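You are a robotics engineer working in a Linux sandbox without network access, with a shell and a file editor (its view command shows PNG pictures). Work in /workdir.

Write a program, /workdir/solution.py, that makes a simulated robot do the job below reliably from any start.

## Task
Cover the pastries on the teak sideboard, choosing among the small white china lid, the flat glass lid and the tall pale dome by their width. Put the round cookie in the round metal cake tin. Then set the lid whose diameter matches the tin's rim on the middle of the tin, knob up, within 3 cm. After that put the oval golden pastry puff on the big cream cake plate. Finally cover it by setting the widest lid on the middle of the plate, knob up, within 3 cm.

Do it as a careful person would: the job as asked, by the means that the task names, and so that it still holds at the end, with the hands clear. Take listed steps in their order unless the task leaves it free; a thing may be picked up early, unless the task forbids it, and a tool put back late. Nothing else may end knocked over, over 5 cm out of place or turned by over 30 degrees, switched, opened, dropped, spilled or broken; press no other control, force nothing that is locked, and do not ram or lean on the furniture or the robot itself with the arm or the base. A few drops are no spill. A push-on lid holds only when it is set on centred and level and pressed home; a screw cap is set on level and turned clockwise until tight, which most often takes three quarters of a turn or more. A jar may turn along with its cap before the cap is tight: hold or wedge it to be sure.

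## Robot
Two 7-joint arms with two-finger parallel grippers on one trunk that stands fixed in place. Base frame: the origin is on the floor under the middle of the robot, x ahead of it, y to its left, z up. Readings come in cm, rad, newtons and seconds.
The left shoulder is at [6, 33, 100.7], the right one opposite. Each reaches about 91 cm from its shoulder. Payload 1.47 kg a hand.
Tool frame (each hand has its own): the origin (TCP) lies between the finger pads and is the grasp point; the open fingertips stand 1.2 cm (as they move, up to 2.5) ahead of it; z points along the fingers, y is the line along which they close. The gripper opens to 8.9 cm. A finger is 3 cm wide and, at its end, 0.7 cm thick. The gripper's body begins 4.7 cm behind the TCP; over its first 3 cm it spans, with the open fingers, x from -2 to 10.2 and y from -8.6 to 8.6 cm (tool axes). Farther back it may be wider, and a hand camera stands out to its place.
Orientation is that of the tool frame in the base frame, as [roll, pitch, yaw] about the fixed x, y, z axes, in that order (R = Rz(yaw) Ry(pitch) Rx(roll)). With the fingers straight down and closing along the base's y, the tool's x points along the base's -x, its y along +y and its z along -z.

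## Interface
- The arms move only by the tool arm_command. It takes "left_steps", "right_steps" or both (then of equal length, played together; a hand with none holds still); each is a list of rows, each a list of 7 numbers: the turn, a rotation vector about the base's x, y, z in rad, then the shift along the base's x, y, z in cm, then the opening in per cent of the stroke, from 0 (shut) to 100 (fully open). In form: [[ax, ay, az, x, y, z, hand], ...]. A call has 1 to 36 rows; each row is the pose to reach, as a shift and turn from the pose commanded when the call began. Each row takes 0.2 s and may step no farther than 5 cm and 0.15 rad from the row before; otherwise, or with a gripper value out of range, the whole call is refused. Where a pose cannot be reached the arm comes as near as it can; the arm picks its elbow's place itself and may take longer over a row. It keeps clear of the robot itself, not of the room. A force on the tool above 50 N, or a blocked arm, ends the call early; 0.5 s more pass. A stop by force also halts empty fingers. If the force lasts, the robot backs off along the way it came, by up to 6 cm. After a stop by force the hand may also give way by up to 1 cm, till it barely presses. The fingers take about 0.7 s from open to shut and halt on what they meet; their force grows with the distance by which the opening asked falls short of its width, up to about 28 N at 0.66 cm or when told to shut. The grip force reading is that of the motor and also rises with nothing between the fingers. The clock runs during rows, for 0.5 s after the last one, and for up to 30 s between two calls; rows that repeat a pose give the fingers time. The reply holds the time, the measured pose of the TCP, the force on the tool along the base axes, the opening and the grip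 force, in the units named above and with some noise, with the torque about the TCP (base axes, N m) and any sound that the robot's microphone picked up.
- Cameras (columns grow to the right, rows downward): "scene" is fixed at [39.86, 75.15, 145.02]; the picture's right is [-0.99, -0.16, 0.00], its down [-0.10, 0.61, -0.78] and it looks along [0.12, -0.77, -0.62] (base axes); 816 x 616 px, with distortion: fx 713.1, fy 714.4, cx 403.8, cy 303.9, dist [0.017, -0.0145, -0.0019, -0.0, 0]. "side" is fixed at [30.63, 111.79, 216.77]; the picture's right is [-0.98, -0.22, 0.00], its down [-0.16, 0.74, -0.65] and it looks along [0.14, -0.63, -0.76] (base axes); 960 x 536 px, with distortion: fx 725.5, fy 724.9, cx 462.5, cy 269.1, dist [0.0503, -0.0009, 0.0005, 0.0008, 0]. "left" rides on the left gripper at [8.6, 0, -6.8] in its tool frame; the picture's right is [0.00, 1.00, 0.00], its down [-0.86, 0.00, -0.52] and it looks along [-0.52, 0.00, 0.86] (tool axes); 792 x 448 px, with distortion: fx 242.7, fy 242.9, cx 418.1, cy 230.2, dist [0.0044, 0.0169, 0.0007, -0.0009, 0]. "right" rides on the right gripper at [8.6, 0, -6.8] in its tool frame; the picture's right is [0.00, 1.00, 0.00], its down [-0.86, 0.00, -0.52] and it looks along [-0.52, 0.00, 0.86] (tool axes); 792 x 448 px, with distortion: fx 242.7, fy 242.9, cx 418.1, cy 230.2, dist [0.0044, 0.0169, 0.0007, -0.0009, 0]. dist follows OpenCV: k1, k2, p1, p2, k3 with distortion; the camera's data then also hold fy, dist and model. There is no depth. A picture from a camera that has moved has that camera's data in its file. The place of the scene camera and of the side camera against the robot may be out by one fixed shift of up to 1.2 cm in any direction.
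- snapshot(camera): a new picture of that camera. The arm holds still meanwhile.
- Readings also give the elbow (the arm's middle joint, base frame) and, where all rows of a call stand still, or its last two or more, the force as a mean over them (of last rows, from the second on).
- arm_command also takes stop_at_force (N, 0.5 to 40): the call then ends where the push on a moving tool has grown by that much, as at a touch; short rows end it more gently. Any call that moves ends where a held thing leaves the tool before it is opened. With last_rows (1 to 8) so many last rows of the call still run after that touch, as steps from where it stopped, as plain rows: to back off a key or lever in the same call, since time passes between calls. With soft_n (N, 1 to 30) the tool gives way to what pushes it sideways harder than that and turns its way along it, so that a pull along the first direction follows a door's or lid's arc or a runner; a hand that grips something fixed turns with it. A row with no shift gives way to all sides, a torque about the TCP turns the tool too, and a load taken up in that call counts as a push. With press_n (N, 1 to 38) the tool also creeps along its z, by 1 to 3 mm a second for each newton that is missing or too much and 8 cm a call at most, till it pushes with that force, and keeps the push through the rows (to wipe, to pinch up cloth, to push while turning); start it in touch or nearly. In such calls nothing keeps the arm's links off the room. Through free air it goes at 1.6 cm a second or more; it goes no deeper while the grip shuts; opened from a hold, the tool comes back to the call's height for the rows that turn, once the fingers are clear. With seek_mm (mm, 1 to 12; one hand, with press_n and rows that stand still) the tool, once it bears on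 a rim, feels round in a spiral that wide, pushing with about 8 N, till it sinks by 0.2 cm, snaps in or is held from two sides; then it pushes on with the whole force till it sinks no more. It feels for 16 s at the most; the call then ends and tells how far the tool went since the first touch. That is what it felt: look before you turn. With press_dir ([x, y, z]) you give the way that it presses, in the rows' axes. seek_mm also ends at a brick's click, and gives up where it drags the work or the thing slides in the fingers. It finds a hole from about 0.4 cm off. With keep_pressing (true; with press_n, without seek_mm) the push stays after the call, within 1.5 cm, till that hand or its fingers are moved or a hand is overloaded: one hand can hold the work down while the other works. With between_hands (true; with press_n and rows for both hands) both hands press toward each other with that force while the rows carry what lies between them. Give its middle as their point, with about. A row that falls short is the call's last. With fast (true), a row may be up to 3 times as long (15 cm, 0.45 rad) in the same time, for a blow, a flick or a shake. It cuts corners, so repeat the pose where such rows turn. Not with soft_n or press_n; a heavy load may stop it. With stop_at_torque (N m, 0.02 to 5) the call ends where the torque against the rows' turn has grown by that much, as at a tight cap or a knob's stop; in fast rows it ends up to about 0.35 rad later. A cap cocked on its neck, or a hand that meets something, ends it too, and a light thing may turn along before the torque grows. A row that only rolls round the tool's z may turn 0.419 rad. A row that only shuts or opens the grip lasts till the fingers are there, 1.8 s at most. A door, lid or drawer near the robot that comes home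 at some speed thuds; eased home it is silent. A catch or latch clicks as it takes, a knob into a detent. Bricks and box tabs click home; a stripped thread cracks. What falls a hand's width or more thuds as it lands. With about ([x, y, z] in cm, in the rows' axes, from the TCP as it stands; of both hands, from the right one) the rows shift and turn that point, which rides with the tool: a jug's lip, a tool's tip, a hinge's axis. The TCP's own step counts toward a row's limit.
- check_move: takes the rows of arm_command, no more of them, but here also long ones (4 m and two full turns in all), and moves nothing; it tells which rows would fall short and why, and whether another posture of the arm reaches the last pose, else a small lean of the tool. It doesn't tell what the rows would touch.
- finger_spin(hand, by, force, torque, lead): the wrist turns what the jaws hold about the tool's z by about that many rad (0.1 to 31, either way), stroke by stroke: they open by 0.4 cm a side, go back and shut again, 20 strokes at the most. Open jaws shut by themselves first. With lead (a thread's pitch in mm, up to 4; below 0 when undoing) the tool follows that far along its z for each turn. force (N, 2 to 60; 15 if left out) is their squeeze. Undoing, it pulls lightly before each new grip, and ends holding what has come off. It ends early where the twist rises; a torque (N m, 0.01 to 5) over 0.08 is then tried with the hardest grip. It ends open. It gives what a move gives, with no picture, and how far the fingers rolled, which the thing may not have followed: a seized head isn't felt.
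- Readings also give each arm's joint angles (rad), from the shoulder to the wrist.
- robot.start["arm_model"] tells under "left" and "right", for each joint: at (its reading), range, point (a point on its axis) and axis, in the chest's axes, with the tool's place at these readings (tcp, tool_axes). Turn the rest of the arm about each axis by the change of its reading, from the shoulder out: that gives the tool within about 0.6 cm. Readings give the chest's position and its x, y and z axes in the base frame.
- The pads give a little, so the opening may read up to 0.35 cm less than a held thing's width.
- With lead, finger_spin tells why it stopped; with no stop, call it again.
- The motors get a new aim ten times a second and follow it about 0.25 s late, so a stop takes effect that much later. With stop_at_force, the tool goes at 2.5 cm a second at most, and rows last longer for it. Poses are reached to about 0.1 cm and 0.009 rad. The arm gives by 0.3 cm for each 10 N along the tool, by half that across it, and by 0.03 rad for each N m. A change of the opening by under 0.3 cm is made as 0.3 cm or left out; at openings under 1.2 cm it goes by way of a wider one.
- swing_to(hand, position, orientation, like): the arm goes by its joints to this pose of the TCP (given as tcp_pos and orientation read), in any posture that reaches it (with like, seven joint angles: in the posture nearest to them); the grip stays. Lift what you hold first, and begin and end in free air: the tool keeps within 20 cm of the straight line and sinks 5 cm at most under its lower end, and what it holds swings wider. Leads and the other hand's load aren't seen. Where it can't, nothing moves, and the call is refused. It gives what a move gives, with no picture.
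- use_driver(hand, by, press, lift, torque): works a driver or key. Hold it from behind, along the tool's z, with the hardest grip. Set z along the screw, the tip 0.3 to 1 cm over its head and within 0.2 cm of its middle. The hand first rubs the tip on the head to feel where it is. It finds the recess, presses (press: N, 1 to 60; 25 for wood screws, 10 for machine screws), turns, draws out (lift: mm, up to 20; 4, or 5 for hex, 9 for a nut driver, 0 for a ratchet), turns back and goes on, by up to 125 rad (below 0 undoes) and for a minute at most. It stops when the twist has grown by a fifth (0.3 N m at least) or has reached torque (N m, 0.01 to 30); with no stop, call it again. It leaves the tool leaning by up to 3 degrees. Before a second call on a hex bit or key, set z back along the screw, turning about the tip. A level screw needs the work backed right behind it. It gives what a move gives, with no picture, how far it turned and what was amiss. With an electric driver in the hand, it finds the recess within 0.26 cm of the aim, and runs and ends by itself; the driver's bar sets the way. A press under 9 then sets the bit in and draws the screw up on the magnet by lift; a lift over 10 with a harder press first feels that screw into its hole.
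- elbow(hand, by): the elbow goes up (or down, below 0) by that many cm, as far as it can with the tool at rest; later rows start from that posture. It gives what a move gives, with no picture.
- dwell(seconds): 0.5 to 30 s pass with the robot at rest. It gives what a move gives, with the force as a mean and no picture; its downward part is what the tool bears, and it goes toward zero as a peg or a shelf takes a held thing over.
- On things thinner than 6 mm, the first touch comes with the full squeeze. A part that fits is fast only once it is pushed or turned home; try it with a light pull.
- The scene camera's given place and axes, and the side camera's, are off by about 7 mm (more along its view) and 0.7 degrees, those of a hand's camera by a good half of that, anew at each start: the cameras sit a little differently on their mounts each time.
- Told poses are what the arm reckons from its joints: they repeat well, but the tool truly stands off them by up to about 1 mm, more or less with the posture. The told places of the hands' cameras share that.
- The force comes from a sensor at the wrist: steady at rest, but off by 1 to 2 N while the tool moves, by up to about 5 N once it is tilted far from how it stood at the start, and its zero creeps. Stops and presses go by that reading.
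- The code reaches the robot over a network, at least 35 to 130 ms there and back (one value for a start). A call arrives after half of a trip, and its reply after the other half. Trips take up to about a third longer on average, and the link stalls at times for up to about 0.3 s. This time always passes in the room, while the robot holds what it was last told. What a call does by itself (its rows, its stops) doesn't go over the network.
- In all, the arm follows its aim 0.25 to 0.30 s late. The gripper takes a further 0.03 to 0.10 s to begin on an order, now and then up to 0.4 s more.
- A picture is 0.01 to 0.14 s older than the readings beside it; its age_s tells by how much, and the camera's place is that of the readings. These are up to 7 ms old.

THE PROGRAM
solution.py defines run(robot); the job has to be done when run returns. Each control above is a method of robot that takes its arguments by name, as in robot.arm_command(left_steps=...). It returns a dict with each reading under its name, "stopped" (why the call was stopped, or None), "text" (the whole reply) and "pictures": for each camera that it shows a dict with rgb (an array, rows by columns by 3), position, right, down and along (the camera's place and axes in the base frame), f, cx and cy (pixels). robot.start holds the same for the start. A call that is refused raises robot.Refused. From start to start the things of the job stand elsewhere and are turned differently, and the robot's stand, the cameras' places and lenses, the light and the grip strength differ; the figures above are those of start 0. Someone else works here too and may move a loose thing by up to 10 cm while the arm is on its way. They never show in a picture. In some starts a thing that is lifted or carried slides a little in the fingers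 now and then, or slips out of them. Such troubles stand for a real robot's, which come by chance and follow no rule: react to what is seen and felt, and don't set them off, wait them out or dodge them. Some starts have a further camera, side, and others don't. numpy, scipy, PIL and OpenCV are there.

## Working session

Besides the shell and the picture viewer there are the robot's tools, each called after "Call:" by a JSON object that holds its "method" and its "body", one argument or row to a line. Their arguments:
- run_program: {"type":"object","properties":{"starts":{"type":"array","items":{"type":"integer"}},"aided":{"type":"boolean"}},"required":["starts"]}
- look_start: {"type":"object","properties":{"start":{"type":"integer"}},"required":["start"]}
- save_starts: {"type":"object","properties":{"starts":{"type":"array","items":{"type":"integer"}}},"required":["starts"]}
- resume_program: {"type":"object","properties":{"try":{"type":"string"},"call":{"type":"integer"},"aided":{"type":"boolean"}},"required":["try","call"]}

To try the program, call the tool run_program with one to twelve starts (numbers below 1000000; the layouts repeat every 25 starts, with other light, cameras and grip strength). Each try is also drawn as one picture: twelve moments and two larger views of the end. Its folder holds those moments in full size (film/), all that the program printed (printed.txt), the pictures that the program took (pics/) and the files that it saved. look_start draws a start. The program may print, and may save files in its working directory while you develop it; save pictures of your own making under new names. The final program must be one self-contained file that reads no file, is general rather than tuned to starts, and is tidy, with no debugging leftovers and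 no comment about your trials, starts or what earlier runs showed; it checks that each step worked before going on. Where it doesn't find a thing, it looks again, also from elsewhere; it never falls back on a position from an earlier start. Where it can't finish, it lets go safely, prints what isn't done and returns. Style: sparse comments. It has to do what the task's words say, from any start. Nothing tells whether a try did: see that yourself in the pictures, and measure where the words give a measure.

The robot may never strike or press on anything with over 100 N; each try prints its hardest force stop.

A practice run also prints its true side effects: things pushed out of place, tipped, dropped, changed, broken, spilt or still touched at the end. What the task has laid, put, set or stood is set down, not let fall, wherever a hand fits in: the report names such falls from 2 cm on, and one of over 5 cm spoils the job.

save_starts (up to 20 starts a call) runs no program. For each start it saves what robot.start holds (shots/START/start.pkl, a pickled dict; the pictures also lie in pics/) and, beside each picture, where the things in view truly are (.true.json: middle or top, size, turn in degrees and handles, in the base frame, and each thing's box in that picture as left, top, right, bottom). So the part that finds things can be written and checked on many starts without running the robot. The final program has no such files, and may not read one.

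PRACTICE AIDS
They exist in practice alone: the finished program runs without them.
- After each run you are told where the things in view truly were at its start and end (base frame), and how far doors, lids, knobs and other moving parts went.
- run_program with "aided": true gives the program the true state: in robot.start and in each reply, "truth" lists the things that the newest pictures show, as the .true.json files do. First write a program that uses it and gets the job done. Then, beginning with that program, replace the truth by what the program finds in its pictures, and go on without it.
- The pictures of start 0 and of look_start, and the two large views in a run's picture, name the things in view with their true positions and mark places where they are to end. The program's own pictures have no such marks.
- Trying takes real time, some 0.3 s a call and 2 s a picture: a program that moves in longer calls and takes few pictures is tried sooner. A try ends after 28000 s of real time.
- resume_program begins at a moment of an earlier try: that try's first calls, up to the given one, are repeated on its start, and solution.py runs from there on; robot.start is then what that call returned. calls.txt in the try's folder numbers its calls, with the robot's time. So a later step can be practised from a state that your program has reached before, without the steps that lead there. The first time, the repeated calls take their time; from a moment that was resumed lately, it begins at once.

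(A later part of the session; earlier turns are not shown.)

View /workdir/v/m1.png

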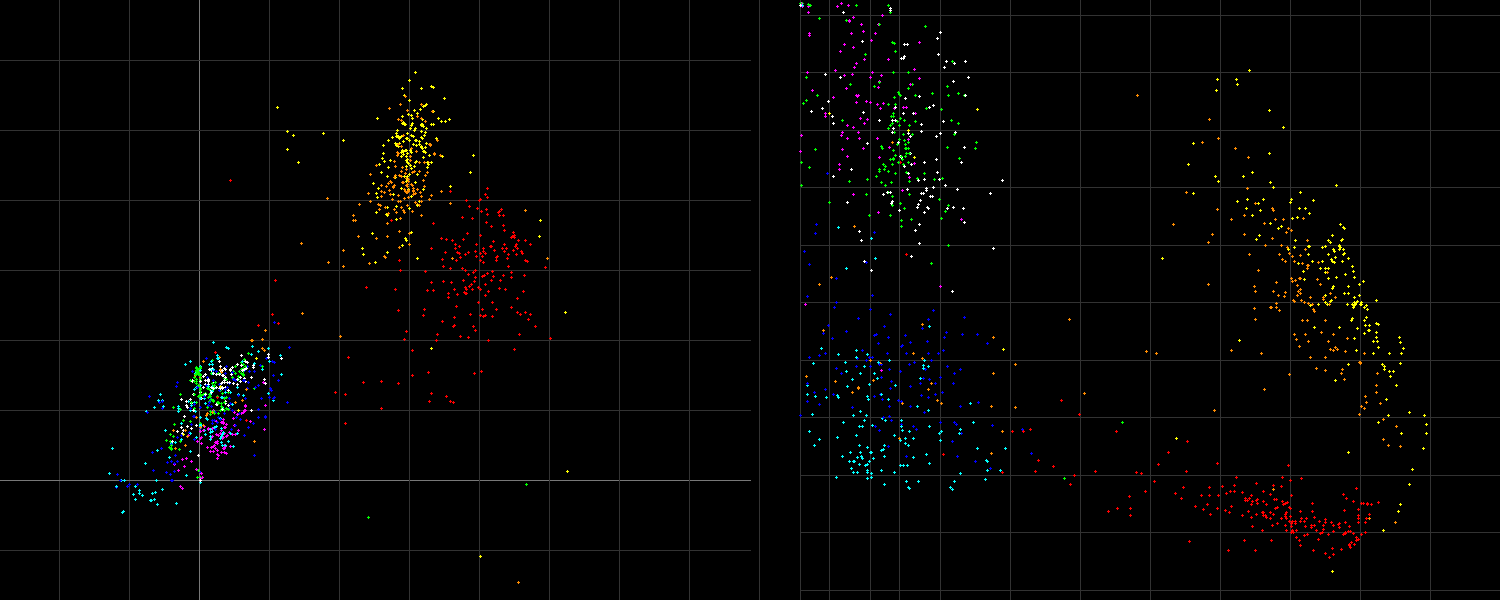

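```bash
cd /workdir; wc -l src/*.py; cat src/a_model.py
```

```text
  264 src/a_model.py
   71 src/aided.py
   16 src/aided_tail.py
  143 src/c_motion.py
  329 src/d_job.py
   11 src/exp1.py
   42 src/exp2.py
   28 src/exp3.py
  904 total
"""Cookie into the tin, the matching lid on the tin, puff onto the plate, the widest lid over it.

Lengths are in cm, in the base frame. A pose is [x, y, z, roll, tilt, heading]: heading is where the
camera's side of the hand faces, tilt swings the fingers from straight down toward that heading.
"""
from dataclasses import dataclass

import cv2
import numpy as np
from scipy.spatial.transform import Rotation

HANDS = ("left", "right")
STROKE = 8.88
TOP = 83.0
UP = np.array([0.0, 0, 1, 0, 0, 0])
HOPELESS = 150.0
HOMES = {"left": np.array([27.0, 35, 113]), "right": np.array([27.0, -35, 113])}

# What the arms keep out of, as spans of depth behind the sideboard's front edge, of distance left of
# the oven's side, and of height.
FURNITURE = np.array([
    [37.2, 55, -60, 150, 86, 230],     # blind
    [1, 41, -55, 0, 83, 120],          # oven
    [-2, 3, -55, 6.7, 109, 119],       # its handle and the towel that hangs over it
    [-5, 2.5, -55, 2.7, 103, 119],
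    [0.5, 33.5, -55, 2.2, 111, 120.5],
    [12, 33, 77, 90, 83, 95],          # drinking glasses
    [26, 33, 69.5, 77, 83, 95],
    [0, 45, 88, 150, 83, 145],         # covered appliance
])


class Stuck(Exception):
    """A step cannot go on as it was planned."""


@dataclass(eq=False)
class Thing:
    name: str
    colour: str
    rings: tuple            # level circles that outline it: (shift along its length, radius, height)
    radius: float
    height: float           # without the knob
    knob: tuple = None      # radius, top
    floor: float = None     # of a vessel
    pinch: tuple = None     # half length and half width of the part to hold, its height, lowest fingertip
    at: np.ndarray = None   # middle of its base
    yaw: float = 0.0
    lean: tuple = (0, 0)    # rotation vector about the middle of its base
    width: float = None     # as measured

    def solids(self):
        x, y, z = self.at
        hollow = 0 if self.floor is None else self.radius - (0.8 if self.height > 3 else 3)
        parts = [[x, y, z + self.height / 2, 0, 0, self.height / 2, self.radius, hollow]]
        if self.knob:
            parts.append([x, y, z + self.knob[1] / 2, 0, 0, self.knob[1] / 2, self.knob[0], 0])
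        return parts

    def span(self, heading):
        """Width between fingers that close across this heading."""
        skew = heading - self.yaw
        return 2 * np.hypot(self.pinch[0] * np.sin(skew), self.pinch[1] * np.cos(skew))

    def opening(self, heading):
        return np.minimum(self.span(heading) + (2.4 if self.knob else 1.6), STROKE)


def known_things():
    puff = ((0, 1.9, 1.25), (1.2, 1.72, 1.25), (-1.2, 1.72, 1.25), (2.2, 1.2, 1.25), (-2.2, 1.2, 1.25),
            (1, 1.2, 2.1), (-1, 1.2, 2.1), (1, 1.2, 0.4), (-1, 1.2, 0.4), (0, 0.3, 2.5))
    dome = ((0, 10.15, 0), (0, 10.1, 4), (0, 9.3, 8), (0, 7.5, 10.6))
    return (
        Thing("cookie", "golden", ((0, 2.45, 0.1), (0, 2.0, 0.9)), 2.5, 0.9, pinch=(2.45, 2.45, 0.13, 0)),
        Thing("puff", "golden", puff, 3.4, 2.5, pinch=(3.4, 1.9, 1.25, 0.2)),
        Thing("tin", "grey", ((0, 8.78, 6),), 9.0, 6, floor=0.3),
        Thing("plate", "pale", ((0, 12.95, 1.7),), 13.0, 1.8, floor=1.1),
        Thing("china lid", "pale", ((0, 4.05, 0.4),), 4.05, 1.5, knob=(0.9, 3), pinch=(0.9, 0.9, 2.5, 1.5)),
        Thing("glass lid", "grey", ((0, 8.9, 0.4),), 8.9, 0.6, knob=(1.75, 4.4), pinch=(1.75, 1.75, 3.85, 2.55)),
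        Thing("dome", "pale", dome, 10.3, 10.6, knob=(1.2, 13.1), pinch=(1.2, 1.2, 12.4, 10.95)),
    )


def wrap(angle):
    return (angle + np.pi) % (2 * np.pi) - np.pi


def bundle(*parts):
    return np.stack(np.broadcast_arrays(*parts), -1).astype(float)


def tool_axes(pose):
    (cr, ct, ch), (sr, st, sh) = (np.moveaxis(f(pose[..., 3:]), -1, 0) for f in (np.cos, np.sin))
    x, y, z = bundle(ct * ch, ct * sh, st), bundle(sh, -ch, 0), bundle(st * ch, st * sh, -ct)
    cr, sr = cr[..., None], sr[..., None]
    return np.stack([x, cr * y + sr * z, cr * z - sr * y], -1)


def fingertip(gap):
    """How far the fingertips stand ahead of the TCP."""
    return np.sqrt(5.5 ** 2 - (gap / 2 - 0.89) ** 2) - 3


def grip_pose(thing, base, roll, tilt, heading, span):
    """Pose that holds a thing, `span` wide, with its base at `base`, in the middle of the slanted pads."""
    pose = bundle(0, 0, 0, roll, tilt, heading)
    x, y, z = np.moveaxis(tool_axes(pose), -1, 0)
    level, lowest = thing.pinch[2:]
    depth, slope = level - lowest, np.tan(np.abs(tilt) + 1e-6)
    from_corner = (np.minimum(depth / slope, 3 / np.cos(tilt) - depth * slope) - depth * slope) / 2
    ahead = np.sign(tilt) * (1.5 * np.cos(tilt) - from_corner)
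    rise = 1.5 * np.abs(x[..., 2]) + (span / 2 + 0.7) * np.abs(y[..., 2]) - depth
    tips, across = bundle(ahead * np.cos(heading), ahead * np.sin(heading), rise), bundle(np.sin(heading), -np.cos(heading), 0)
    tips -= across * ((tips * y).sum(-1) / (across * y).sum(-1))[..., None]
    pose[..., :3] = base + [0, 0, level] + tips - z * fingertip(np.asarray(span))[..., None]
    return pose


def tipping(lean):
    lean = np.asarray(lean, float)
    return Rotation.from_rotvec(bundle(lean[..., 0], lean[..., 1], 0)).as_matrix()


def tipped(pose, about, lean):
    turn = tipping(lean)
    x, y, _ = np.moveaxis(turn @ tool_axes(pose), -1, 0)
    tilt, heading = np.arcsin(x[..., 2]), pose[..., 5] + wrap(np.arctan2(x[..., 1], x[..., 0]) - pose[..., 5])
    roll = np.arcsin(np.clip(-y[..., 2] / np.cos(tilt), -1, 1))
    return np.concatenate([about + (pose[..., :3] - about) @ turn.T, bundle(roll, tilt, heading)], -1)


def backed_off(pose, back, up):
    return pose + up * UP - back * np.concatenate([tool_axes(pose)[..., 2], 0 * pose[..., :3]], -1)


def between(keys, stride, turn):
    """Evenly spaced poses from each key pose [..., key, pose] to the next, without the first."""
    legs = []
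    for a, b in zip(np.moveaxis(keys, -2, 0), np.moveaxis(keys, -2, 0)[1:]):
        shift, swing = np.linalg.norm((b - a)[..., :3], axis=-1), np.linalg.norm((b - a)[..., 3:], axis=-1)
        count = max(1, int(np.ceil(max(shift.max() / stride, swing.max() / turn))))
        legs += [a + (b - a) * step / count for step in range(1, count + 1)]
    return np.stack(legs, -2)


def search(cost, low, high, usual=np.nan, size=128, rounds=4):
    """Minimise a batched cost over a box, sampling first near the usual values and then round the best trials."""
    rng = np.random.default_rng(0)
    low, high = np.array(low, float), np.array(high, float)
    trials = rng.uniform(low, high, (2 * size, len(low)))
    trials += np.nan_to_num(usual - trials) * np.linspace(1, 0, 2 * size)[:, None] ** 0.5
    for shrink in 7 * 1.7 ** np.arange(rounds):
        costs = cost(trials)
        best = trials[np.argsort(costs)[:size // 8]]
        noise = rng.normal(size=(size, len(low))) * (high - low) / shrink * (rng.random((size, len(low))) < 0.6)
        parents = (len(best) * rng.random(size) ** 2).astype(int)
        trials = np.r_[best[:4], np.clip(best[parents] + noise, low, high)]
    return best[0], costs.min()


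class Room:
    """The sideboard's frame. Solids are [x, y, z, half depth, half length, half height, radius, hollow]."""

    def __init__(self, x, y, heading):
        self.corner, self.heading = np.array([x, y, 0.0]), heading
        self.turn = Rotation.from_euler("z", heading).as_matrix()
        middle, half = (FURNITURE[:, 1::2] + FURNITURE[:, ::2]) / 2, (FURNITURE[:, 1::2] - FURNITURE[:, ::2]) / 2
        self.furniture = np.c_[self.to_base(middle), half, np.zeros((len(half), 2))]

    def to_base(self, points):
        return np.asarray(points, float) @ self.turn.T + self.corner

    def from_base(self, points):
        return (points - self.corner) @ self.turn

    def gaps(self, points, solids):
        """Level and upright distances of the points from each solid in turn."""
        u, v, w = np.moveaxis(self.from_base(points), -1, 0).astype(np.float32, order="C")
        for x, y, z, depth, length, height, radius, hollow in np.c_[self.from_base(solids[:, :3]), solids[:, 3:]].tolist():
            if radius:
                away = np.sqrt((u - x) ** 2 + (v - y) ** 2)
                level = np.maximum(away - radius, hollow - away) if hollow else away - radius
            else:
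                level = outside(np.abs(u - x) - depth, np.abs(v - y) - length)
            yield level, np.abs(w - z) - height


def outside(a, b):
    return np.sqrt(np.maximum(a, 0) ** 2 + np.maximum(b, 0) ** 2) + np.minimum(np.maximum(a, b), 0)


class Arm:
    """Kinematics of one arm, for batches of joint angles, and its bulk as spheres."""

    def __init__(self, start, hand):
        model, chest = start["arm_model"][hand], np.array(start["chest axes"]).T
        self.side = 1 if hand == "left" else -1
        self.rest, self.limits = np.array(model["at"]), np.array(model["range"]) + [0.08, -0.08]
        self.limits[3] = 0.38, 2.6     # the elbow, from stretched to as far folded as it is driven
        self.points = np.array(model["point"]) @ chest.T + start["chest position"]
        self.axes = np.array(model["axis"]) @ chest.T
        self.axes /= np.linalg.norm(self.axes, axis=1, keepdims=True)
        self.tcp = chest @ model["tcp"] + start["chest position"]
        self.tool = Rotation.from_matrix(chest @ np.array(model["tool_axes"]).T).as_matrix()
        self.reach = sum(np.linalg.norm(np.diff(self.points[[0, 3, 5]], axis=0), axis=1))
        self.skews = np.array([np.cross(np.eye(3), axis) for axis in self.axes])

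    def forward(self, joints):
        """TCP, tool axes, and a point and the axis of each joint."""
        angle = (joints - self.rest)[..., None, None]
        turns = np.eye(3) + np.sin(angle) * self.skews + (1 - np.cos(angle)) * (self.skews @ self.skews)
        for j in range(1, 7):
            turns[:, j] = turns[:, j - 1] @ turns[:, j]
        links = np.einsum("njab,jb->nja", turns, np.diff(np.r_[self.points, [self.tcp]], axis=0))
        ends = self.points[0] + np.cumsum(links, 1)
        return ends[:, 6], turns[:, 6] @ self.tool, ends - links, np.einsum("njab,jb->nja", turns, self.axes)

    def follow(self, joints, poses):
        """Track paths [path, step, pose] by least joint motion, as the arm does; gives frames and misses."""
        joints = np.tile(joints, (len(poses), 1))
        frame, frames, misses = self.forward(joints), [], []
        for place, aim in zip(poses[..., :3].swapaxes(0, 1), tool_axes(poses).swapaxes(0, 1)):
            for tries in range(5):
                twist = aim @ frame[1].swapaxes(1, 2)
                error = np.c_[place - frame[0], 12.5 * (twist - twist.swapaxes(1, 2))[:, [2, 0, 1], [1, 2, 0]]]
                miss = np.linalg.norm(error, axis=1)
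                busy = (miss > 0.05) & (miss < (np.inf if tries < 2 else 3))
                if tries == 4 or not busy.any():
                    break
                tcp, _, points, axes = (part[busy] for part in frame)
                jacobian = np.concatenate([np.cross(axes, tcp[:, None] - points), 25 * axes], 2)
                normal = jacobian.swapaxes(1, 2) @ jacobian + (0.5 + 3 * miss[busy, None, None]) * np.eye(6)
                change = (jacobian @ np.linalg.solve(normal, error[busy, :, None]))[..., 0]
                change /= np.maximum(1, np.abs(change).max(1, keepdims=True) / 0.4)
                joints[busy] = np.clip(joints[busy] + change, *self.limits.T)
                for part, new in zip(frame, self.forward(joints[busy])):
                    part[busy] = new
            frames.append([part.copy() for part in frame])
            misses.append(miss)
        return [np.stack(part, 1) for part in zip(*frames)], np.stack(misses, 1)

    def spheres(self, frame, gap):
        """Middles [..., sphere, xyz] and radii of spheres that cover the fingers, hand and links."""
        tcp, tool, points, axes = frame
        half, tip = np.asarray(gap, float) / 2, fingertip(gap)
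        hand = [(x, side * y, z, r) for side in (-1, 1) for x, y, z, r in (
            (0.85, half + 0.3, tip - 0.65, 0.65), (-0.85, half + 0.3, tip - 0.65, 0.65),
            (0.6, half + 0.5, tip - 2.3, 0.9), (-0.6, half + 0.5, tip - 2.3, 0.9), (0, half + 0.9, tip - 4, 1.4),
            (0, half + 2.5, tip - 6.1, 1.7), (0, half / 2 + 3, tip / 2 - 7.5, 1.6), (0, 3, -7.8, 2.6),
            (0, 2, -10.5, 3.7), (-4.6, 1.2, -10.5, 1.9))]
        hand += [(8.9, 0, -7.5, 2), (6, 0, -9.3, 1.2), (-3.6, 0, -13, 2.8)]
        hand += [(0, 0, -back, 4.3) for back in (14, 18, 22, 26)]
        local = np.stack([bundle(x, y, z + 0 * half) for x, y, z, _ in hand], -2)
        elbow, fore, wrist = points[..., 3, :], points[..., 4, :], points[..., 5, :]
        along = axes[..., 4, :] * np.sign(((elbow - fore) * axes[..., 4, :]).sum(-1, keepdims=True))
        bulge = 7 * self.side * axes[..., 5, :]
        links = [(wrist + share * bulge, 4.7) for share in (-0.4, 0.3, 1)]
        links += [(fore + back * along + share * bulge, 4.7) for back, share in
                  ((5, 0.95), (10, 0.6), (14, 0.25), (18, 0), (23, 0), (28, 0))]
        links += [(elbow + shift * axes[..., 3, :], 6) for shift in (-6, 0, 6)]
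        links += [(points[..., 0, :] * (1 - share) + points[..., 2, :] * share, 6) for share in (0, 0.35, 0.7)]
        middles = np.concatenate([tcp[..., None, :] + local @ tool.swapaxes(-1, -2),
                                  np.stack([middle for middle, _ in links], -2)], -2)
        return middles, np.array([part[-1] for part in hand + links])
```

```bash
cd /workdir; cat src/c_motion.py; cat src/aided.py
```

```text
class Body:
    """The robot's readings, and moves that keep clear of the room."""

    def __init__(self, robot):
        self.robot, self.reading = robot, robot.start
        self.arms = {hand: Arm(robot.start, hand) for hand in HANDS}
        self.asked = {hand: min(self.gap(hand), STROKE) for hand in HANDS}
        self.things = known_things()
        self.room, self.hand = None, "left"

    def gap(self, hand):
        return self.reading[hand + "_finger_gap"]

    def squeeze(self, hand):
        return self.reading[hand + "_finger_force"]

    def joints(self, hand):
        return np.array(self.reading[hand + "_joint angles"])

    def bearing(self, hand, point):
        """Direction of a point from the shoulder: the heading at which the wrist is in mid range."""
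        x, y = point[:2] - self.arms[hand].points[0, :2]
        return np.arctan2(y, x)

    def pose(self, hand):
        """The measured pose, its heading counted the way round that the wrist is wound."""
        tcp, (roll, pitch, yaw) = np.array(self.reading[hand + "_tcp_pos"]), self.reading[hand + "_orientation"]
        wound = self.bearing(hand, tcp) + self.arms[hand].side * self.joints(hand)[6]
        return np.array([*tcp, wrap(roll - np.pi), -pitch, wound + wrap(yaw - wound)])

    def bulk(self, hand):
        middles, radii = self.arms[hand].spheres(self.arms[hand].forward(self.joints(hand)[None]), self.gap(hand))
        return middles[0], radii

    def solids(self, but=None):
        parts = [part for thing in self.things if thing.at is not None and thing is not but for part in thing.solids()]
        return np.r_[self.room.furniture, np.reshape(parts, (-1, 8))]

    def parked(self, hand):
        """Solids that stand for an arm when it is parked."""
        x, y, _ = HOMES[hand]
        return np.array([[x, y, 126, 0, 0, 16, 8, 0], [5, 1.1 * y, 118, 0, 0, 24, 14, 0]])

    def send(self, hand, rows, **guard):
        openings = np.full(len(rows), 100 * np.clip(self.asked[hand] / STROKE, 0, 1))
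        self.reading = self.robot.arm_command(**{hand + "_steps": np.c_[rows, openings].tolist()}, **guard)
        return self.reading["stopped"]

    def set_gap(self, hand, gap):
        self.asked[hand] = float(gap)
        self.send(hand, np.zeros((1, 6)))

    def move(self, hand, keys, stride=3.5, **guard):
        """Go through the key poses; gives the reason if the arm stopped early."""
        here = self.pose(hand)
        poses = between(np.vstack([here, keys]), stride, 0.13)
        for part in np.array_split(poses, -(-len(poses) // 22)):
            turns = Rotation.from_matrix(tool_axes(part) @ tool_axes(here).T).as_rotvec()
            stopped = self.send(hand, np.c_[turns, part[:, :3] - here[:3]], **guard)
            here = self.pose(hand)
            if stopped:
                return stopped
            if np.abs((here - part[-1]) * [1, 1, 1, 10, 10, 10]).max() > 0.8:
                return "the arm fell short"
        return None

    def go(self, hand, keys, **how):
        stopped = self.move(hand, keys, **how)
        if stopped:
            raise Stuck(stopped)

    def strain(self, hand, keys, gap, solids, lead_in=False):
        """Cost of leading the hand through key poses [path, key, pose]: closeness to solids and lack of reach."""
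        arm, keys = self.arms[hand], np.concatenate([np.tile(self.pose(hand), (len(keys), 1, 1)), keys], 1)
        skip = between(keys[:, :2], 9, 0.5).shape[1] - 1 if lead_in else 0
        frames, misses = arm.follow(self.joints(hand), between(keys, 9, 0.5))
        middles, radii = arm.spheres([part[:, skip:] for part in frames], np.reshape(gap, (-1, 1)))
        clear = np.stack([(outside(*gaps) - radii.astype(np.float32)).min(-1) for gaps in self.room.gaps(middles, solids)], -1)
        close = np.maximum(0, 3.5 - clear) ** 2
        spare = arm.reach - np.linalg.norm(frames[2][:, skip:, 5] - arm.points[0], axis=-1).max(1)
        return (close.max(1).sum(1) + 2 * close.mean(1).sum(1) + 200 * np.maximum(0, -clear.min((1, 2)))
                + 10 * np.maximum(0, 1.5 - spare) ** 2 + 400 * np.maximum(0, misses[:, skip:].max(1) - 0.1) + 3 * misses.max(1))

    def travel(self, hand, goal, but=None):
        """Take the empty hand to a pose by the clearest way with two turning points."""
        here, (middles, radii) = self.pose(hand), self.bulk(other(hand))
        keep = radii > 1.9
        solids = np.r_[self.solids(but), np.c_[middles, 0 * middles[:, :2], radii + 1, radii + 1, 0 * radii][keep][::2]]

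        def keys(trials):
            shares = np.array([[1 / 3], [2 / 3]])
            vias = here + shares * (goal - here) + trials.reshape(-1, 2, 6)
            vias[..., 2] = np.maximum(vias[..., 2], TOP + 10)
            return np.concatenate([vias, np.tile(goal, (len(trials), 1, 1))], 1)

        def cost(trials):
            legs = np.diff(keys(trials), axis=1, prepend=np.tile(here, (len(trials), 1, 1)))
            rows = np.maximum(np.linalg.norm(legs[..., :3], axis=-1) / 3.5, np.linalg.norm(legs[..., 3:], axis=-1) / 0.13)
            return self.strain(hand, keys(trials), self.gap(hand), solids) + 0.3 * rows.sum(1)

        reach = np.tile([14, 14, 12, 0.1, 0.5, 0.6], 2)
        best, value = search(cost, -reach, reach, usual=0, size=64)
        if value > 2 * HOPELESS:
            raise Stuck(f"no clear way for the {hand} hand")
        self.go(hand, keys(best[None])[0])

    def park(self, hand):
        """Draw a hand back beside its shoulder, out of the other's way."""
        home, here = HOMES[hand], self.pose(hand)
        if np.linalg.norm(here[:3] - home) < 12:
            return

        def cost(trials):
            effort = np.linalg.norm(trials[:, :3] - home, axis=1) + 3 * np.abs(trials[:, 3:] - here[3:]).sum(1)
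            return self.strain(hand, trials[:, None], self.gap(hand), self.solids(), lead_in=True) + effort

        self.travel(hand, search(cost, [*home - 6, 0, -0.2, -2.8], [*home + 6, 0, 0.5, 2.8], size=48)[0])

    def take_up(self, hand):
        self.park(other(hand))
        self.hand = hand

    def watch(self, point, height):
        """Bring a hand camera to look down on a point from about this height, its picture lying along the sideboard."""
        def cost(hand, trials):
            tool, solids = tool_axes(trials), np.r_[self.solids(), self.parked(other(hand))]
            ray = point - trials[:, :3] - tool @ [8.6, 0, -6.8]
            aim = (ray * (tool @ [-0.28, 0, 0.96])).sum(1) / np.linalg.norm(ray, axis=1)
            view = 600 * (1 - aim) + 25 * (ray[:, :2] ** 2).sum(1) / height ** 2 + 0.2 * (ray[:, 2] + height) ** 2
            return (self.strain(hand, trials[:, None], self.gap(hand), solids, lead_in=True) + view
                    + 12 * (trials[:, 5] - self.room.heading) ** 2)

        low, high = [*point + [-35, -25, height - 22], 0, 0, -2.5], [*point + [5, 25, height], 0, 0.9, 2.5]
        plans = {hand: search(lambda trials: cost(hand, trials), low, high, size=64, rounds=6) for hand in HANDS}
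        hand = min(HANDS, key=lambda hand: plans[hand][1] + 25 * (hand != self.hand))
        self.take_up(hand)
        self.travel(hand, plans[hand][0])


def other(hand):
    return HANDS[hand == "left"]


import pickle, time, builtins
def print(*a):
    builtins.print(*a, file=open("trace.txt", "a"))
    if FAKE or str(a[0])[:4] in ("Tryi", "Not ", "STUC"): builtins.print(*a)
FAKE = "FAKE" in globals()
np.set_printoptions(precision=2, suppress=True, linewidth=200)
TRUE = {"cookie": "cashew cookie", "puff": "curry puff", "tin": "round cake tin", "plate": "cake plate", "glass lid": "glass pot lid", "dome": "cake dome"}


class Sight(Body):
    log, truth, sends = [], {}, []

    def cameras(self):
        return list(self.robot.start["pictures"])

    def note(self, reply):
        for t in reply.get("truth") or []:
            old = self.truth.get(t["name"])
            if old and t["name"] in TRUE.values() and np.linalg.norm(np.subtract(old["centre"], t["centre"])) > 0.25 and not (self.held and TRUE[self.held.thing.name] == t["name"]):
                print("   MOVED", t["name"], np.array(old["centre"]), "->", np.array(t["centre"]), "yaw", t.get("yaw"), "tilt", t.get("tilt"))
            self.truth[t["name"]] = t

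    def use(self, things):
        for thing in things:
            t = self.truth.get(TRUE.get(thing.name))
            if t and t["centre"][2] < 60:
                raise SystemExit(thing.name + " is gone")
            if t:
                thing.at, thing.yaw, thing.width = np.array([*t["centre"][:2], t["foot_top_z"][0]]), np.radians(t["yaw"]) * (thing.name == "puff"), np.mean(t["size"][:2])

    def record(self, cam, pic, things, held):
        self.log.append(dict(cam=cam, pic={k: v for k, v in pic.items() if k != "rgb"}, things=[t.name for t in things], held=held and held.thing.name,
                             reading={k: v for k, v in self.reading.items() if k not in ("pictures", "truth")}, truth=dict(self.truth)))
        pickle.dump(self.log, open("log.pkl", "wb"))

    def look(self, cameras, things, wanted=None):
        held = self.held
        for cam in cameras:
            reply = self.robot.snapshot(camera=cam)
            self.note(reply)
            self.record(cam, reply["pictures"][cam], things, held)
        self.use(things)
        return True

    def seek(self, thing):
        self.look(self.cameras(), [thing])

    def survey(self):
        self.note(self.robot.start)
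        for cam, pic in self.robot.start["pictures"].items():
            self.record(cam, pic, self.things, None)
        self.use(self.things)
        p = self.truth["cake plate"]
        a = np.radians(p["yaw"] + 90)
        self.room = Room(*(np.array(p["centre"]) + Rotation.from_euler("z", a).apply([45.5 - 63, -30.7 - 25, 0]))[:2], a)
        middle = (self.things[2].at + self.things[3].at) / 2
        self.hand = min(HANDS, key=lambda hand: np.linalg.norm(middle - self.arms[hand].points[0]))
        self.watch(self.room.to_base([19, 35, TOP]), 38)
        self.look([self.hand, "scene"], self.things)

    def send(self, hand, rows, **guard):
        before = self.reading
        stopped = super().send(hand, rows, **guard)
        self.sends.append(dict(hand=hand, rows=np.array(rows), q0=before[hand + "_joint angles"], reading={k: v for k, v in self.reading.items() if k not in ("pictures", "truth")}))
        pickle.dump(self.sends, open("sends.pkl", "wb"))
        r = self.reading
        p = self.pose(hand)
        print(f"{r['time']:.1f} {hand[0]} n{len(rows)} {p[:3]} {np.degrees(p[3:]).round()} F{r[hand + '_force']} gap {r[hand + '_finger_gap']} {r[hand + '_finger_force']}N {(stopped or '')[8:130]}")
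        return stopped
```

```bash
cd /workdir; cat src/d_job.py; cat data.py
```

```text
@dataclass
class Grip:
    hand: str
    thing: Thing
    heading: float
    tilt: float
    roll: float
    swing: float        # turn between taking and setting down
    short: float        # how far short of the middle it is set down, to spare reach
    aside: np.ndarray   # shift of the hover pose

    def __post_init__(self):
        self.span = self.thing.span(self.heading)

    def pose(self, base):
        return tipped(grip_pose(self.thing, base, self.roll, self.tilt, self.heading, self.span), base, self.thing.lean)

    def setting(self, base):
        return grip_pose(self.thing, base, self.roll, self.tilt, self.heading + self.swing, self.span)

    def hover(self):
        return backed_off(self.pose(self.thing.at), 6, 4) + self.aside


class Job(Sight):
    def seat(self, thing, vessel):
        """Where the thing's base lies once it is in or on the middle of the vessel."""
        return vessel.at + [0, 0, vessel.floor if thing.radius < vessel.radius - 1.5 else vessel.height]

    def in_place(self, thing, vessel):
        if thing.at is None or vessel.at is None:
            return False
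        off = thing.at - self.seat(thing, vessel)
        room = 2.0 if thing.knob else vessel.radius - thing.radius if vessel.height > 3 else 4.0
        return np.hypot(*off[:2]) < room and abs(off[2]) < 1 and np.hypot(*thing.lean) < 0.15

    def way_out(self, thing, goal):
        """Places for the thing's base: eased up, drawn out from what hems it in, raised, and over the goal."""
        solids, low = self.solids(thing), thing.at[2] + 2.15
        fixed = np.arange(len(solids)) < len(FURNITURE)
        bottoms, tops = solids[:, 2] - solids[:, 5], solids[:, 2] + solids[:, 5]
        beside = (tops > low - 0.2) & (bottoms < low + thing.height)
        above = fixed & (bottoms < low + thing.height + 10)
        nested = any(level < thing.radius - 1 for level, _ in self.room.gaps(thing.at, solids[beside & ~fixed]))
        dip = thing.radius * np.sin(np.hypot(*thing.lean))

        def places(trials):
            stops = np.stack([0 * trials[:, :2], trials[:, :2], trials[:, 2:], 0 * trials[:, :2] + (goal - thing.at)[:2]], 1)
            stops = np.concatenate([stops, 0 * stops[..., :1]], -1) + thing.at
            shares = np.linspace(0, 1, 11)[1:, None]
            points = stops[:, :-1, None] + np.diff(stops, axis=1)[:, :, None] * shares
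            gaps = np.stack([level for level, _ in self.room.gaps(points, solids)], -1) - thing.radius
            under = np.where((gaps[:, 2].min(1) < 1.5) & ~fixed, tops, 0).max(1)
            return stops, gaps, np.maximum(np.maximum(under, goal[2] + 1) + 1.4 + dip, low)

        def cost(trials):
            stops, gaps, height = places(trials)
            close = np.maximum(0, 2.5 - gaps) ** 2 + 10 * np.maximum(0, 0.5 - gaps)
            tight = close[:, :2][..., beside].reshape(len(trials), 20, -1)
            cramped = (np.maximum(0, [[6], [14]] - (gaps[:, :2, -1][..., above] + thing.radius)) * [[0.6], [0.25]]) ** 2
            return ((tight.max(1) + tight.mean(1)).sum(1) + 3 * close[:, 1, -1][:, above].sum(1) + cramped.sum((1, 2))
                    + close[:, 2][..., above].max(1).sum(1) + 0.3 * height
                    + 0.15 * np.linalg.norm(np.diff(stops[:, :3], axis=1), axis=-1).sum(1))

        best = np.zeros(4) if nested else search(cost, [-5, -5, -18, -18], [5, 5, 18, 18], usual=0, size=256, rounds=6)[0]
        (stops,), (gaps,), (height,) = places(best[None])
        overhung = gaps[:2][..., above & ~beside].min(initial=9) < 1.5
        path = stops[[0, 1, 2, 2, 3]]
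        path[:, 2] = [low - 1.1, low, low if overhung else height, height, height]
        return path

    def shortfall(self, grip, goal):
        toward = (self.arms[grip.hand].points[0] - goal) * [1, 1, 0]
        return np.multiply.outer(grip.short, toward / np.linalg.norm(toward))

    def setting_poses(self, grip, goal, height):
        """Over the goal, on it, and drawn back from it."""
        place = goal + self.shortfall(grip, goal)
        down = grip.setting(place)
        return [down + (height - goal[2]) * UP, down, backed_off(down, 5, 5)]

    def plan_grip(self, hand, thing, goal, path, size):
        """The best way for this hand to take the thing and to set it down, with its cost."""
        solids = np.r_[self.solids(thing), self.parked(other(hand))]
        easy, here = self.bearing(hand, thing.at), self.pose(hand)
        tilts, roll, liking = ((0, 1.35), 0, 0.8) if thing.knob else ((-0.65, 1.0), 0.25, 0)
        if thing.height < 1 and not thing.knob:
            tilts, roll = (-0.5, 0.5), 0

        def grips(trials):
            return Grip(hand, thing, *trials.T[:5], bundle(*trials.T[5:], 0, 0, 0, 0))

        def cost(trials):
            grip = grips(trials)
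            keys = [grip.hover(), *(grip.pose(place) for place in (thing.at, *path[1:4]))]
            keys += self.setting_poses(grip, goal, path[4, 2])
            length, width = thing.pinch[:2]
            slant = (length ** 2 - width ** 2) * np.sin(2 * (grip.heading - thing.yaw)) * 2 / grip.span ** 2
            unease = ((8 if thing.knob else 20 if roll else 200) * (grip.tilt - liking) ** 2 + 120 * grip.roll ** 2 + np.abs(grip.swing)
                      + 6 * grip.short ** 2 + 0.15 * (grip.aside ** 2).sum(-1) + np.abs(grip.heading - here[5])
                      + 100 * slant ** 2 + 3 * (grip.span - 2 * width))
            return self.strain(hand, np.stack(keys, 1), thing.opening(grip.heading), solids, lead_in=True) + unease

        best, value = search(cost, [easy - 3, tilts[0], -roll, -1.7, 0, -5, -5],
                             [easy + 3, tilts[1], roll, 1.7, 1.2 if thing.knob else 2.5, 5, 5],
                             [easy if thing.knob else np.nan, np.nan, np.nan, self.bearing(hand, goal) - easy, 0, 0, 0], size, rounds=6)
        return grips(best), value

    def choose_grip(self, thing, goal, path):
        """Plan for the hand at work; search harder, and for the other hand, while no good plan is found."""
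        plans = []
        for hand, size, good in ((self.hand, 96, 25), (other(self.hand), 96, 40), (self.hand, 400, 60), (other(self.hand), 400, 0)):
            grip, value = self.plan_grip(hand, thing, goal, path, size)
            plans.append((value + 12 * (hand != self.hand) + 20 * self.mishaps.count((hand, thing)), value, grip))
            rank, value, grip = min(plans, key=lambda plan: plan[0])
            if rank < good:
                break
        return grip, value

    def draw_out(self, thing):
        """Slide a thing that the fingers cannot get round into the open, with shut fingertips on its top."""
        solids, shares = self.solids(thing), np.linspace(0, 1, 8)[:, None]
        standing = (solids[:, 2] - solids[:, 5] < thing.at[2] + thing.height) & (solids[:, 2] + solids[:, 5] > thing.at[2] + 0.5)

        def crowding(trials):
            places = thing.at + shares * bundle(*trials.T, 0)[:, None]
            gaps = np.stack([level for level, _ in self.room.gaps(places, solids)], -1)
            scrape = np.maximum(0, np.minimum(gaps[:, 0], thing.radius + 1) - gaps.min(1))[:, standing]
            brink = np.maximum(0, thing.radius + 1 - self.room.from_base(places[:, -1])[:, 0])
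            return ((np.maximum(0, 6.5 - gaps[:, -1]) ** 2).sum(1) + 30 * (scrape.sum(1) + brink)
                    + 0.3 * np.linalg.norm(trials, axis=1))

        shift = np.append(search(crowding, [-12, -12], [12, 12])[0], 0)
        lead = 0.6 * thing.radius * shift / (np.linalg.norm(shift) + 1e-6) if thing.knob else 0
        spot = thing.at + lead + [0, 0, thing.height]

        def poses(trials):
            touch = backed_off(bundle(*spot, 0, *trials.T), fingertip(0), 1.5 * np.abs(np.sin(trials[:, :1])))
            touch[:, :2] += (1.5 * np.sign(trials[:, 0]) * np.cos(trials[:, 0]))[:, None] * bundle(np.cos(trials[:, 1]), np.sin(trials[:, 1]))
            end = touch + np.r_[shift, 0, 0, 0]
            return np.stack([backed_off(touch, 3, 4), touch + 2.5 * UP, touch, end, backed_off(end, 3, 5)], 1)

        plans = {hand: search(lambda trials: self.strain(hand, poses(trials), 0, np.r_[solids, self.parked(other(hand))], True),
                              [0, -3], [1.1, 3], size=48) for hand in HANDS}
        hand = min(HANDS, key=lambda hand: plans[hand][1] + 15 * (hand != self.hand))
        if plans[hand][1] > HOPELESS or np.linalg.norm(shift) < 1:
            raise Stuck(f"the {thing.name} is out of reach")
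        hover, above, touch, end, clear = poses(plans[hand][0][None])[0]
        self.take_up(hand)
        self.asked[hand] = 0
        self.travel(hand, hover)
        if self.move(hand, [above, touch - UP], stride=0.4, stop_at_force=3) and self.pose(hand)[2] < touch[2] + 2:
            self.move(hand, self.pose(hand) + end - touch, stride=0.6, press_n=8 if thing.knob else 3, press_dir=[0, 0, -1])
            thing.at = thing.at + shift
        self.move(hand, [self.pose(hand) + 2 * UP, backed_off(self.pose(hand), 3, 5)])

    def approach(self, grip):
        """Bring the open fingers round the thing, looking at each stage; False if anything there has moved."""
        hand, thing = grip.hand, grip.thing
        near = [item for item in self.things if item is thing or item.at is not None
                and np.linalg.norm(item.at - thing.at) < item.radius + thing.radius + 12]
        planned, yaw = [item.at for item in near], thing.yaw
        self.take_up(hand)
        self.asked[hand] = float(thing.opening(grip.heading))
        self.travel(hand, grip.hover())
        for stage, leeway in enumerate((1.2, 1.5, 0.7)):
            before = thing.at
            if not self.look([hand], near if stage == 0 else [thing], thing) and stage < 2:
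                thing.at = None
                break
            shifts = [item.at - place for item, place in zip(near, planned)] if stage < 2 else [thing.at - before]
            if np.linalg.norm(shifts, axis=1).max() > leeway or abs(wrap(2 * (thing.yaw - yaw))) > 0.6:
                break
            if stage == 2:
                thing.at = before
                return True
            if self.move(hand, backed_off(grip.pose(thing.at), 2, 1), stop_at_force=8) if stage == 0 else not self.settle(grip):
                self.mishaps.append((hand, thing))
                break
        if np.linalg.norm((self.pose(hand) - grip.hover())[:3]) > 3 if thing.at is not None else stage:
            self.move(hand, backed_off(self.pose(hand), 4, 4))
        return False

    def settle(self, grip):
        """Lower the fingers round the thing; for a flat one, so far that they rest on the top once they are closed."""
        hand, thing = grip.hand, grip.thing
        pose = grip.pose(thing.at)
        if thing.pinch[3] > 0:
            self.move(hand, [backed_off(pose, 2, 1), pose], stride=0.5, stop_at_force=5)
            return np.linalg.norm((self.pose(hand) - pose)[:3]) < 0.4
        growth = fingertip(grip.span) - fingertip(self.gap(hand))
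        self.move(hand, [backed_off(pose, 2, 1), pose + 0.8 * UP], stride=0.5, stop_at_force=5)
        self.move(hand, pose - 0.7 * UP, stride=0.2, stop_at_force=3)
        touch = self.pose(hand)
        return touch[2] < pose[2] - growth + 0.45 and not self.move(hand, touch + (growth - 0.14) * UP)

    def holds(self, grip):
        return 1.2 * grip.thing.pinch[1] < self.gap(grip.hand) < grip.span + 0.8 and self.squeeze(grip.hand) > 1.6

    def pinch(self, grip, enough):
        """Close on a pastry in the smallest steps that the jaws make well, until they press with this force."""
        while self.squeeze(grip.hand) < enough and self.asked[grip.hand] > 2 * grip.thing.pinch[1] - 1:
            self.set_gap(grip.hand, min(self.asked[grip.hand] - 0.35, grip.span - 0.3))

    def carry(self, grip, keys, stride):
        stopped = self.move(grip.hand, keys, stride=stride)
        if not grip.thing.knob:
            self.pinch(grip, 2.8)
        if not self.holds(grip):
            raise Stuck(f"the {grip.thing.name} slipped out")
        if stopped:
            raise Stuck(stopped)
        self.trail += list(np.atleast_2d(keys))

    def aim(self, grip, goal, height):
        """Choose anew how to turn the held thing on its way to a goal that has moved."""
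        solids, turned = self.solids(grip.thing), self.pose(grip.hand)[5] - grip.heading

        def cost(trials):
            grip.swing, grip.short = trials.T
            keys = np.stack(self.setting_poses(grip, goal, height), 1)
            return self.strain(grip.hand, keys, grip.span + 1, solids) + np.abs(grip.swing - turned) + 6 * grip.short ** 2

        (grip.swing, grip.short), value = search(cost, [turned - 1.7, 0], [turned + 1.7, 1.2 if grip.thing.knob else 2.5], size=32)
        if value > HOPELESS:
            raise Stuck(f"the place for the {grip.thing.name} is out of reach")

    def deliver(self, grip, vessel, path):
        hand, thing, height = grip.hand, grip.thing, path[4, 2]
        goal, arrived = self.seat(thing, vessel), False
        self.carry(grip, grip.pose(path[0]), 0.5)
        self.carry(grip, [grip.pose(place) for place in path[1:4]], 1.5)
        for _ in range(8):
            self.look(self.cameras(), [vessel])
            moved, goal = np.linalg.norm(self.seat(thing, vessel) - goal), self.seat(thing, vessel)
            if moved > 1.5:
                self.aim(grip, goal, height)
            over, down, _ = self.setting_poses(grip, goal, height)
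            if arrived and moved < 0.8 and self.lower(grip, down[2]):
                return
            self.carry(grip, over, 2.5)
            arrived = True
        raise Stuck(f"the {thing.name} does not come to rest on the {vessel.name}")

    def lower(self, grip, level):
        """Go down until the held thing is borne; False if that is not felt with the hand at about this level."""
        hand, force = grip.hand, 4.5 if grip.thing.knob else 2.5
        for depth, stride, push in ((-1.8, 0.5, force + 2), (1, 0.3, force), (1, 0.3, force + 2)):
            pose = self.pose(hand)
            touched = self.move(hand, pose + (level - depth - pose[2]) * UP, stride=stride, stop_at_force=push)
            if not self.holds(grip) or depth > 0 and self.pose(hand)[2] < level + 0.6:
                break
        return not self.holds(grip) or touched and self.pose(hand)[2] < level + 1.6

    def release(self):
        grip, self.held = self.held, None
        hand, thing = grip.hand, grip.thing
        thing.at, thing.lean = self.held_at(grip), (0, 0)
        self.set_gap(hand, max(self.gap(hand), 2 * thing.pinch[1]) + (2.0 if thing.knob else 1.0))
        pose = self.pose(hand)
        self.move(hand, [backed_off(pose, 2, 1), backed_off(pose, 5, 5)])

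    def held_at(self, grip):
        pose = self.pose(grip.hand)
        return pose[:3] - grip_pose(grip.thing, np.zeros(3), *pose[3:], grip.span)[:3]

    def put_back(self):
        """After a mishap: take what is still held back along its way, and set it down where it was."""
        grip = self.held
        if self.holds(grip):
            self.move(grip.hand, [*self.trail[:0:-1], self.trail[0] + 1.8 * UP], stride=1.5)
            self.lower(grip, self.trail[0][2])
        self.release()

    def try_once(self, thing, vessel):
        goal = self.seat(thing, vessel)
        grip, cost = self.choose_grip(thing, goal, self.way_out(thing, goal))
        if cost > HOPELESS:
            self.draw_out(thing)
            return
        if not self.approach(grip):
            return
        path = self.way_out(thing, goal)
        self.held, self.trail = grip, [self.pose(grip.hand)]
        if thing.knob:
            self.set_gap(grip.hand, 0)
        else:
            self.pinch(grip, 4.5)
        if not self.holds(grip):
            raise Stuck(f"the fingers missed the {thing.name}")
        self.deliver(grip, vessel, path)
        self.release()

    def bring(self, thing, vessel):
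        """Put the thing in or on the vessel, and see that it is there."""
        for tries_left in range(9, -1, -1):
            for item in (thing, vessel):
                if item.at is None:
                    self.seek(item)
            if self.in_place(thing, vessel):
                return
            if not tries_left:
                raise Stuck(f"the {thing.name} could not be brought to the {vessel.name}")
            try:
                self.try_once(thing, vessel)
            except Stuck as trouble:
                print(f"Trying again: {trouble}")
                self.mishaps.append((self.hand, thing))
                if self.held:
                    self.put_back()
            if thing.at is not None and not self.look(self.cameras(), [vessel, thing], thing):
                thing.at = None

    def do(self):
        self.held, self.mishaps = None, []
        self.survey()
        cookie, puff, tin, plate, *lids = self.things
        lids = [lid for lid in lids if lid.width]
        fitting, widest = min(lids, key=lambda lid: abs(lid.width - tin.width)), max(lids, key=lambda lid: lid.width)
        self.steps = [(cookie, tin), (fitting, tin), (puff, plate), (widest, plate)]
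        for thing, vessel in self.steps:
            self.bring(thing, vessel)


def run(robot):
    job = Job(robot)
    job.do()
import glob,pickle,os,numpy as np,cv2
from lib_dev import load
from scipy.spatial.transform import Rotation
TRUE={"cookie":"cashew cookie","puff":"curry puff","tin":"round cake tin","plate":"cake plate","glass lid":"glass pot lid","dome":"cake dome","china lid":"china mug lid"}
def module(*parts):
    M={'__name__':'sol'}; exec(compile(''.join(open(f'/workdir/src/{p}.py').read() for p in parts),'sol','exec'),M); return M
def true_room(th):
    p=th['cake plate']; a=np.radians(p['yaw']+90); return (*(np.array(p['centre'])+Rotation.from_euler('z',a).apply([45.5-63,-30.7-25,0]))[:2],a)
def base(t): return np.array([*t['centre'][:2],t['centre'][2]-t['size'][2]/2])
def shots():
    for d in sorted(glob.glob('/workdir/shots/*'),key=lambda d:int(os.path.basename(d)) if os.path.basename(d).isdigit() else -1):
        if os.path.exists(d+'/start.pkl'): n=int(os.path.basename(d)); yield n,*load(n)
def logs(pattern):
    for d in sorted(glob.glob('/workdir/runs/'+pattern)):
        if not os.path.exists(d+'/log.pkl'): continue
        L=pickle.load(open(d+'/log.pkl','rb')); F=sorted(glob.glob(d+'/pics/*.png')); n0=sum(os.path.basename(f).startswith('000') for f in F)
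        F=[f"{d}/pics/000_{l['cam']}.png" for l in L[:n0]]+F[n0:]
        for l,f in zip(L,F): assert l['cam'] in f; l['file']=f
        yield d,L,n0
def picture(l): return dict(l['pic'],rgb=cv2.imread(l['file'])[:,:,::-1].copy())
```

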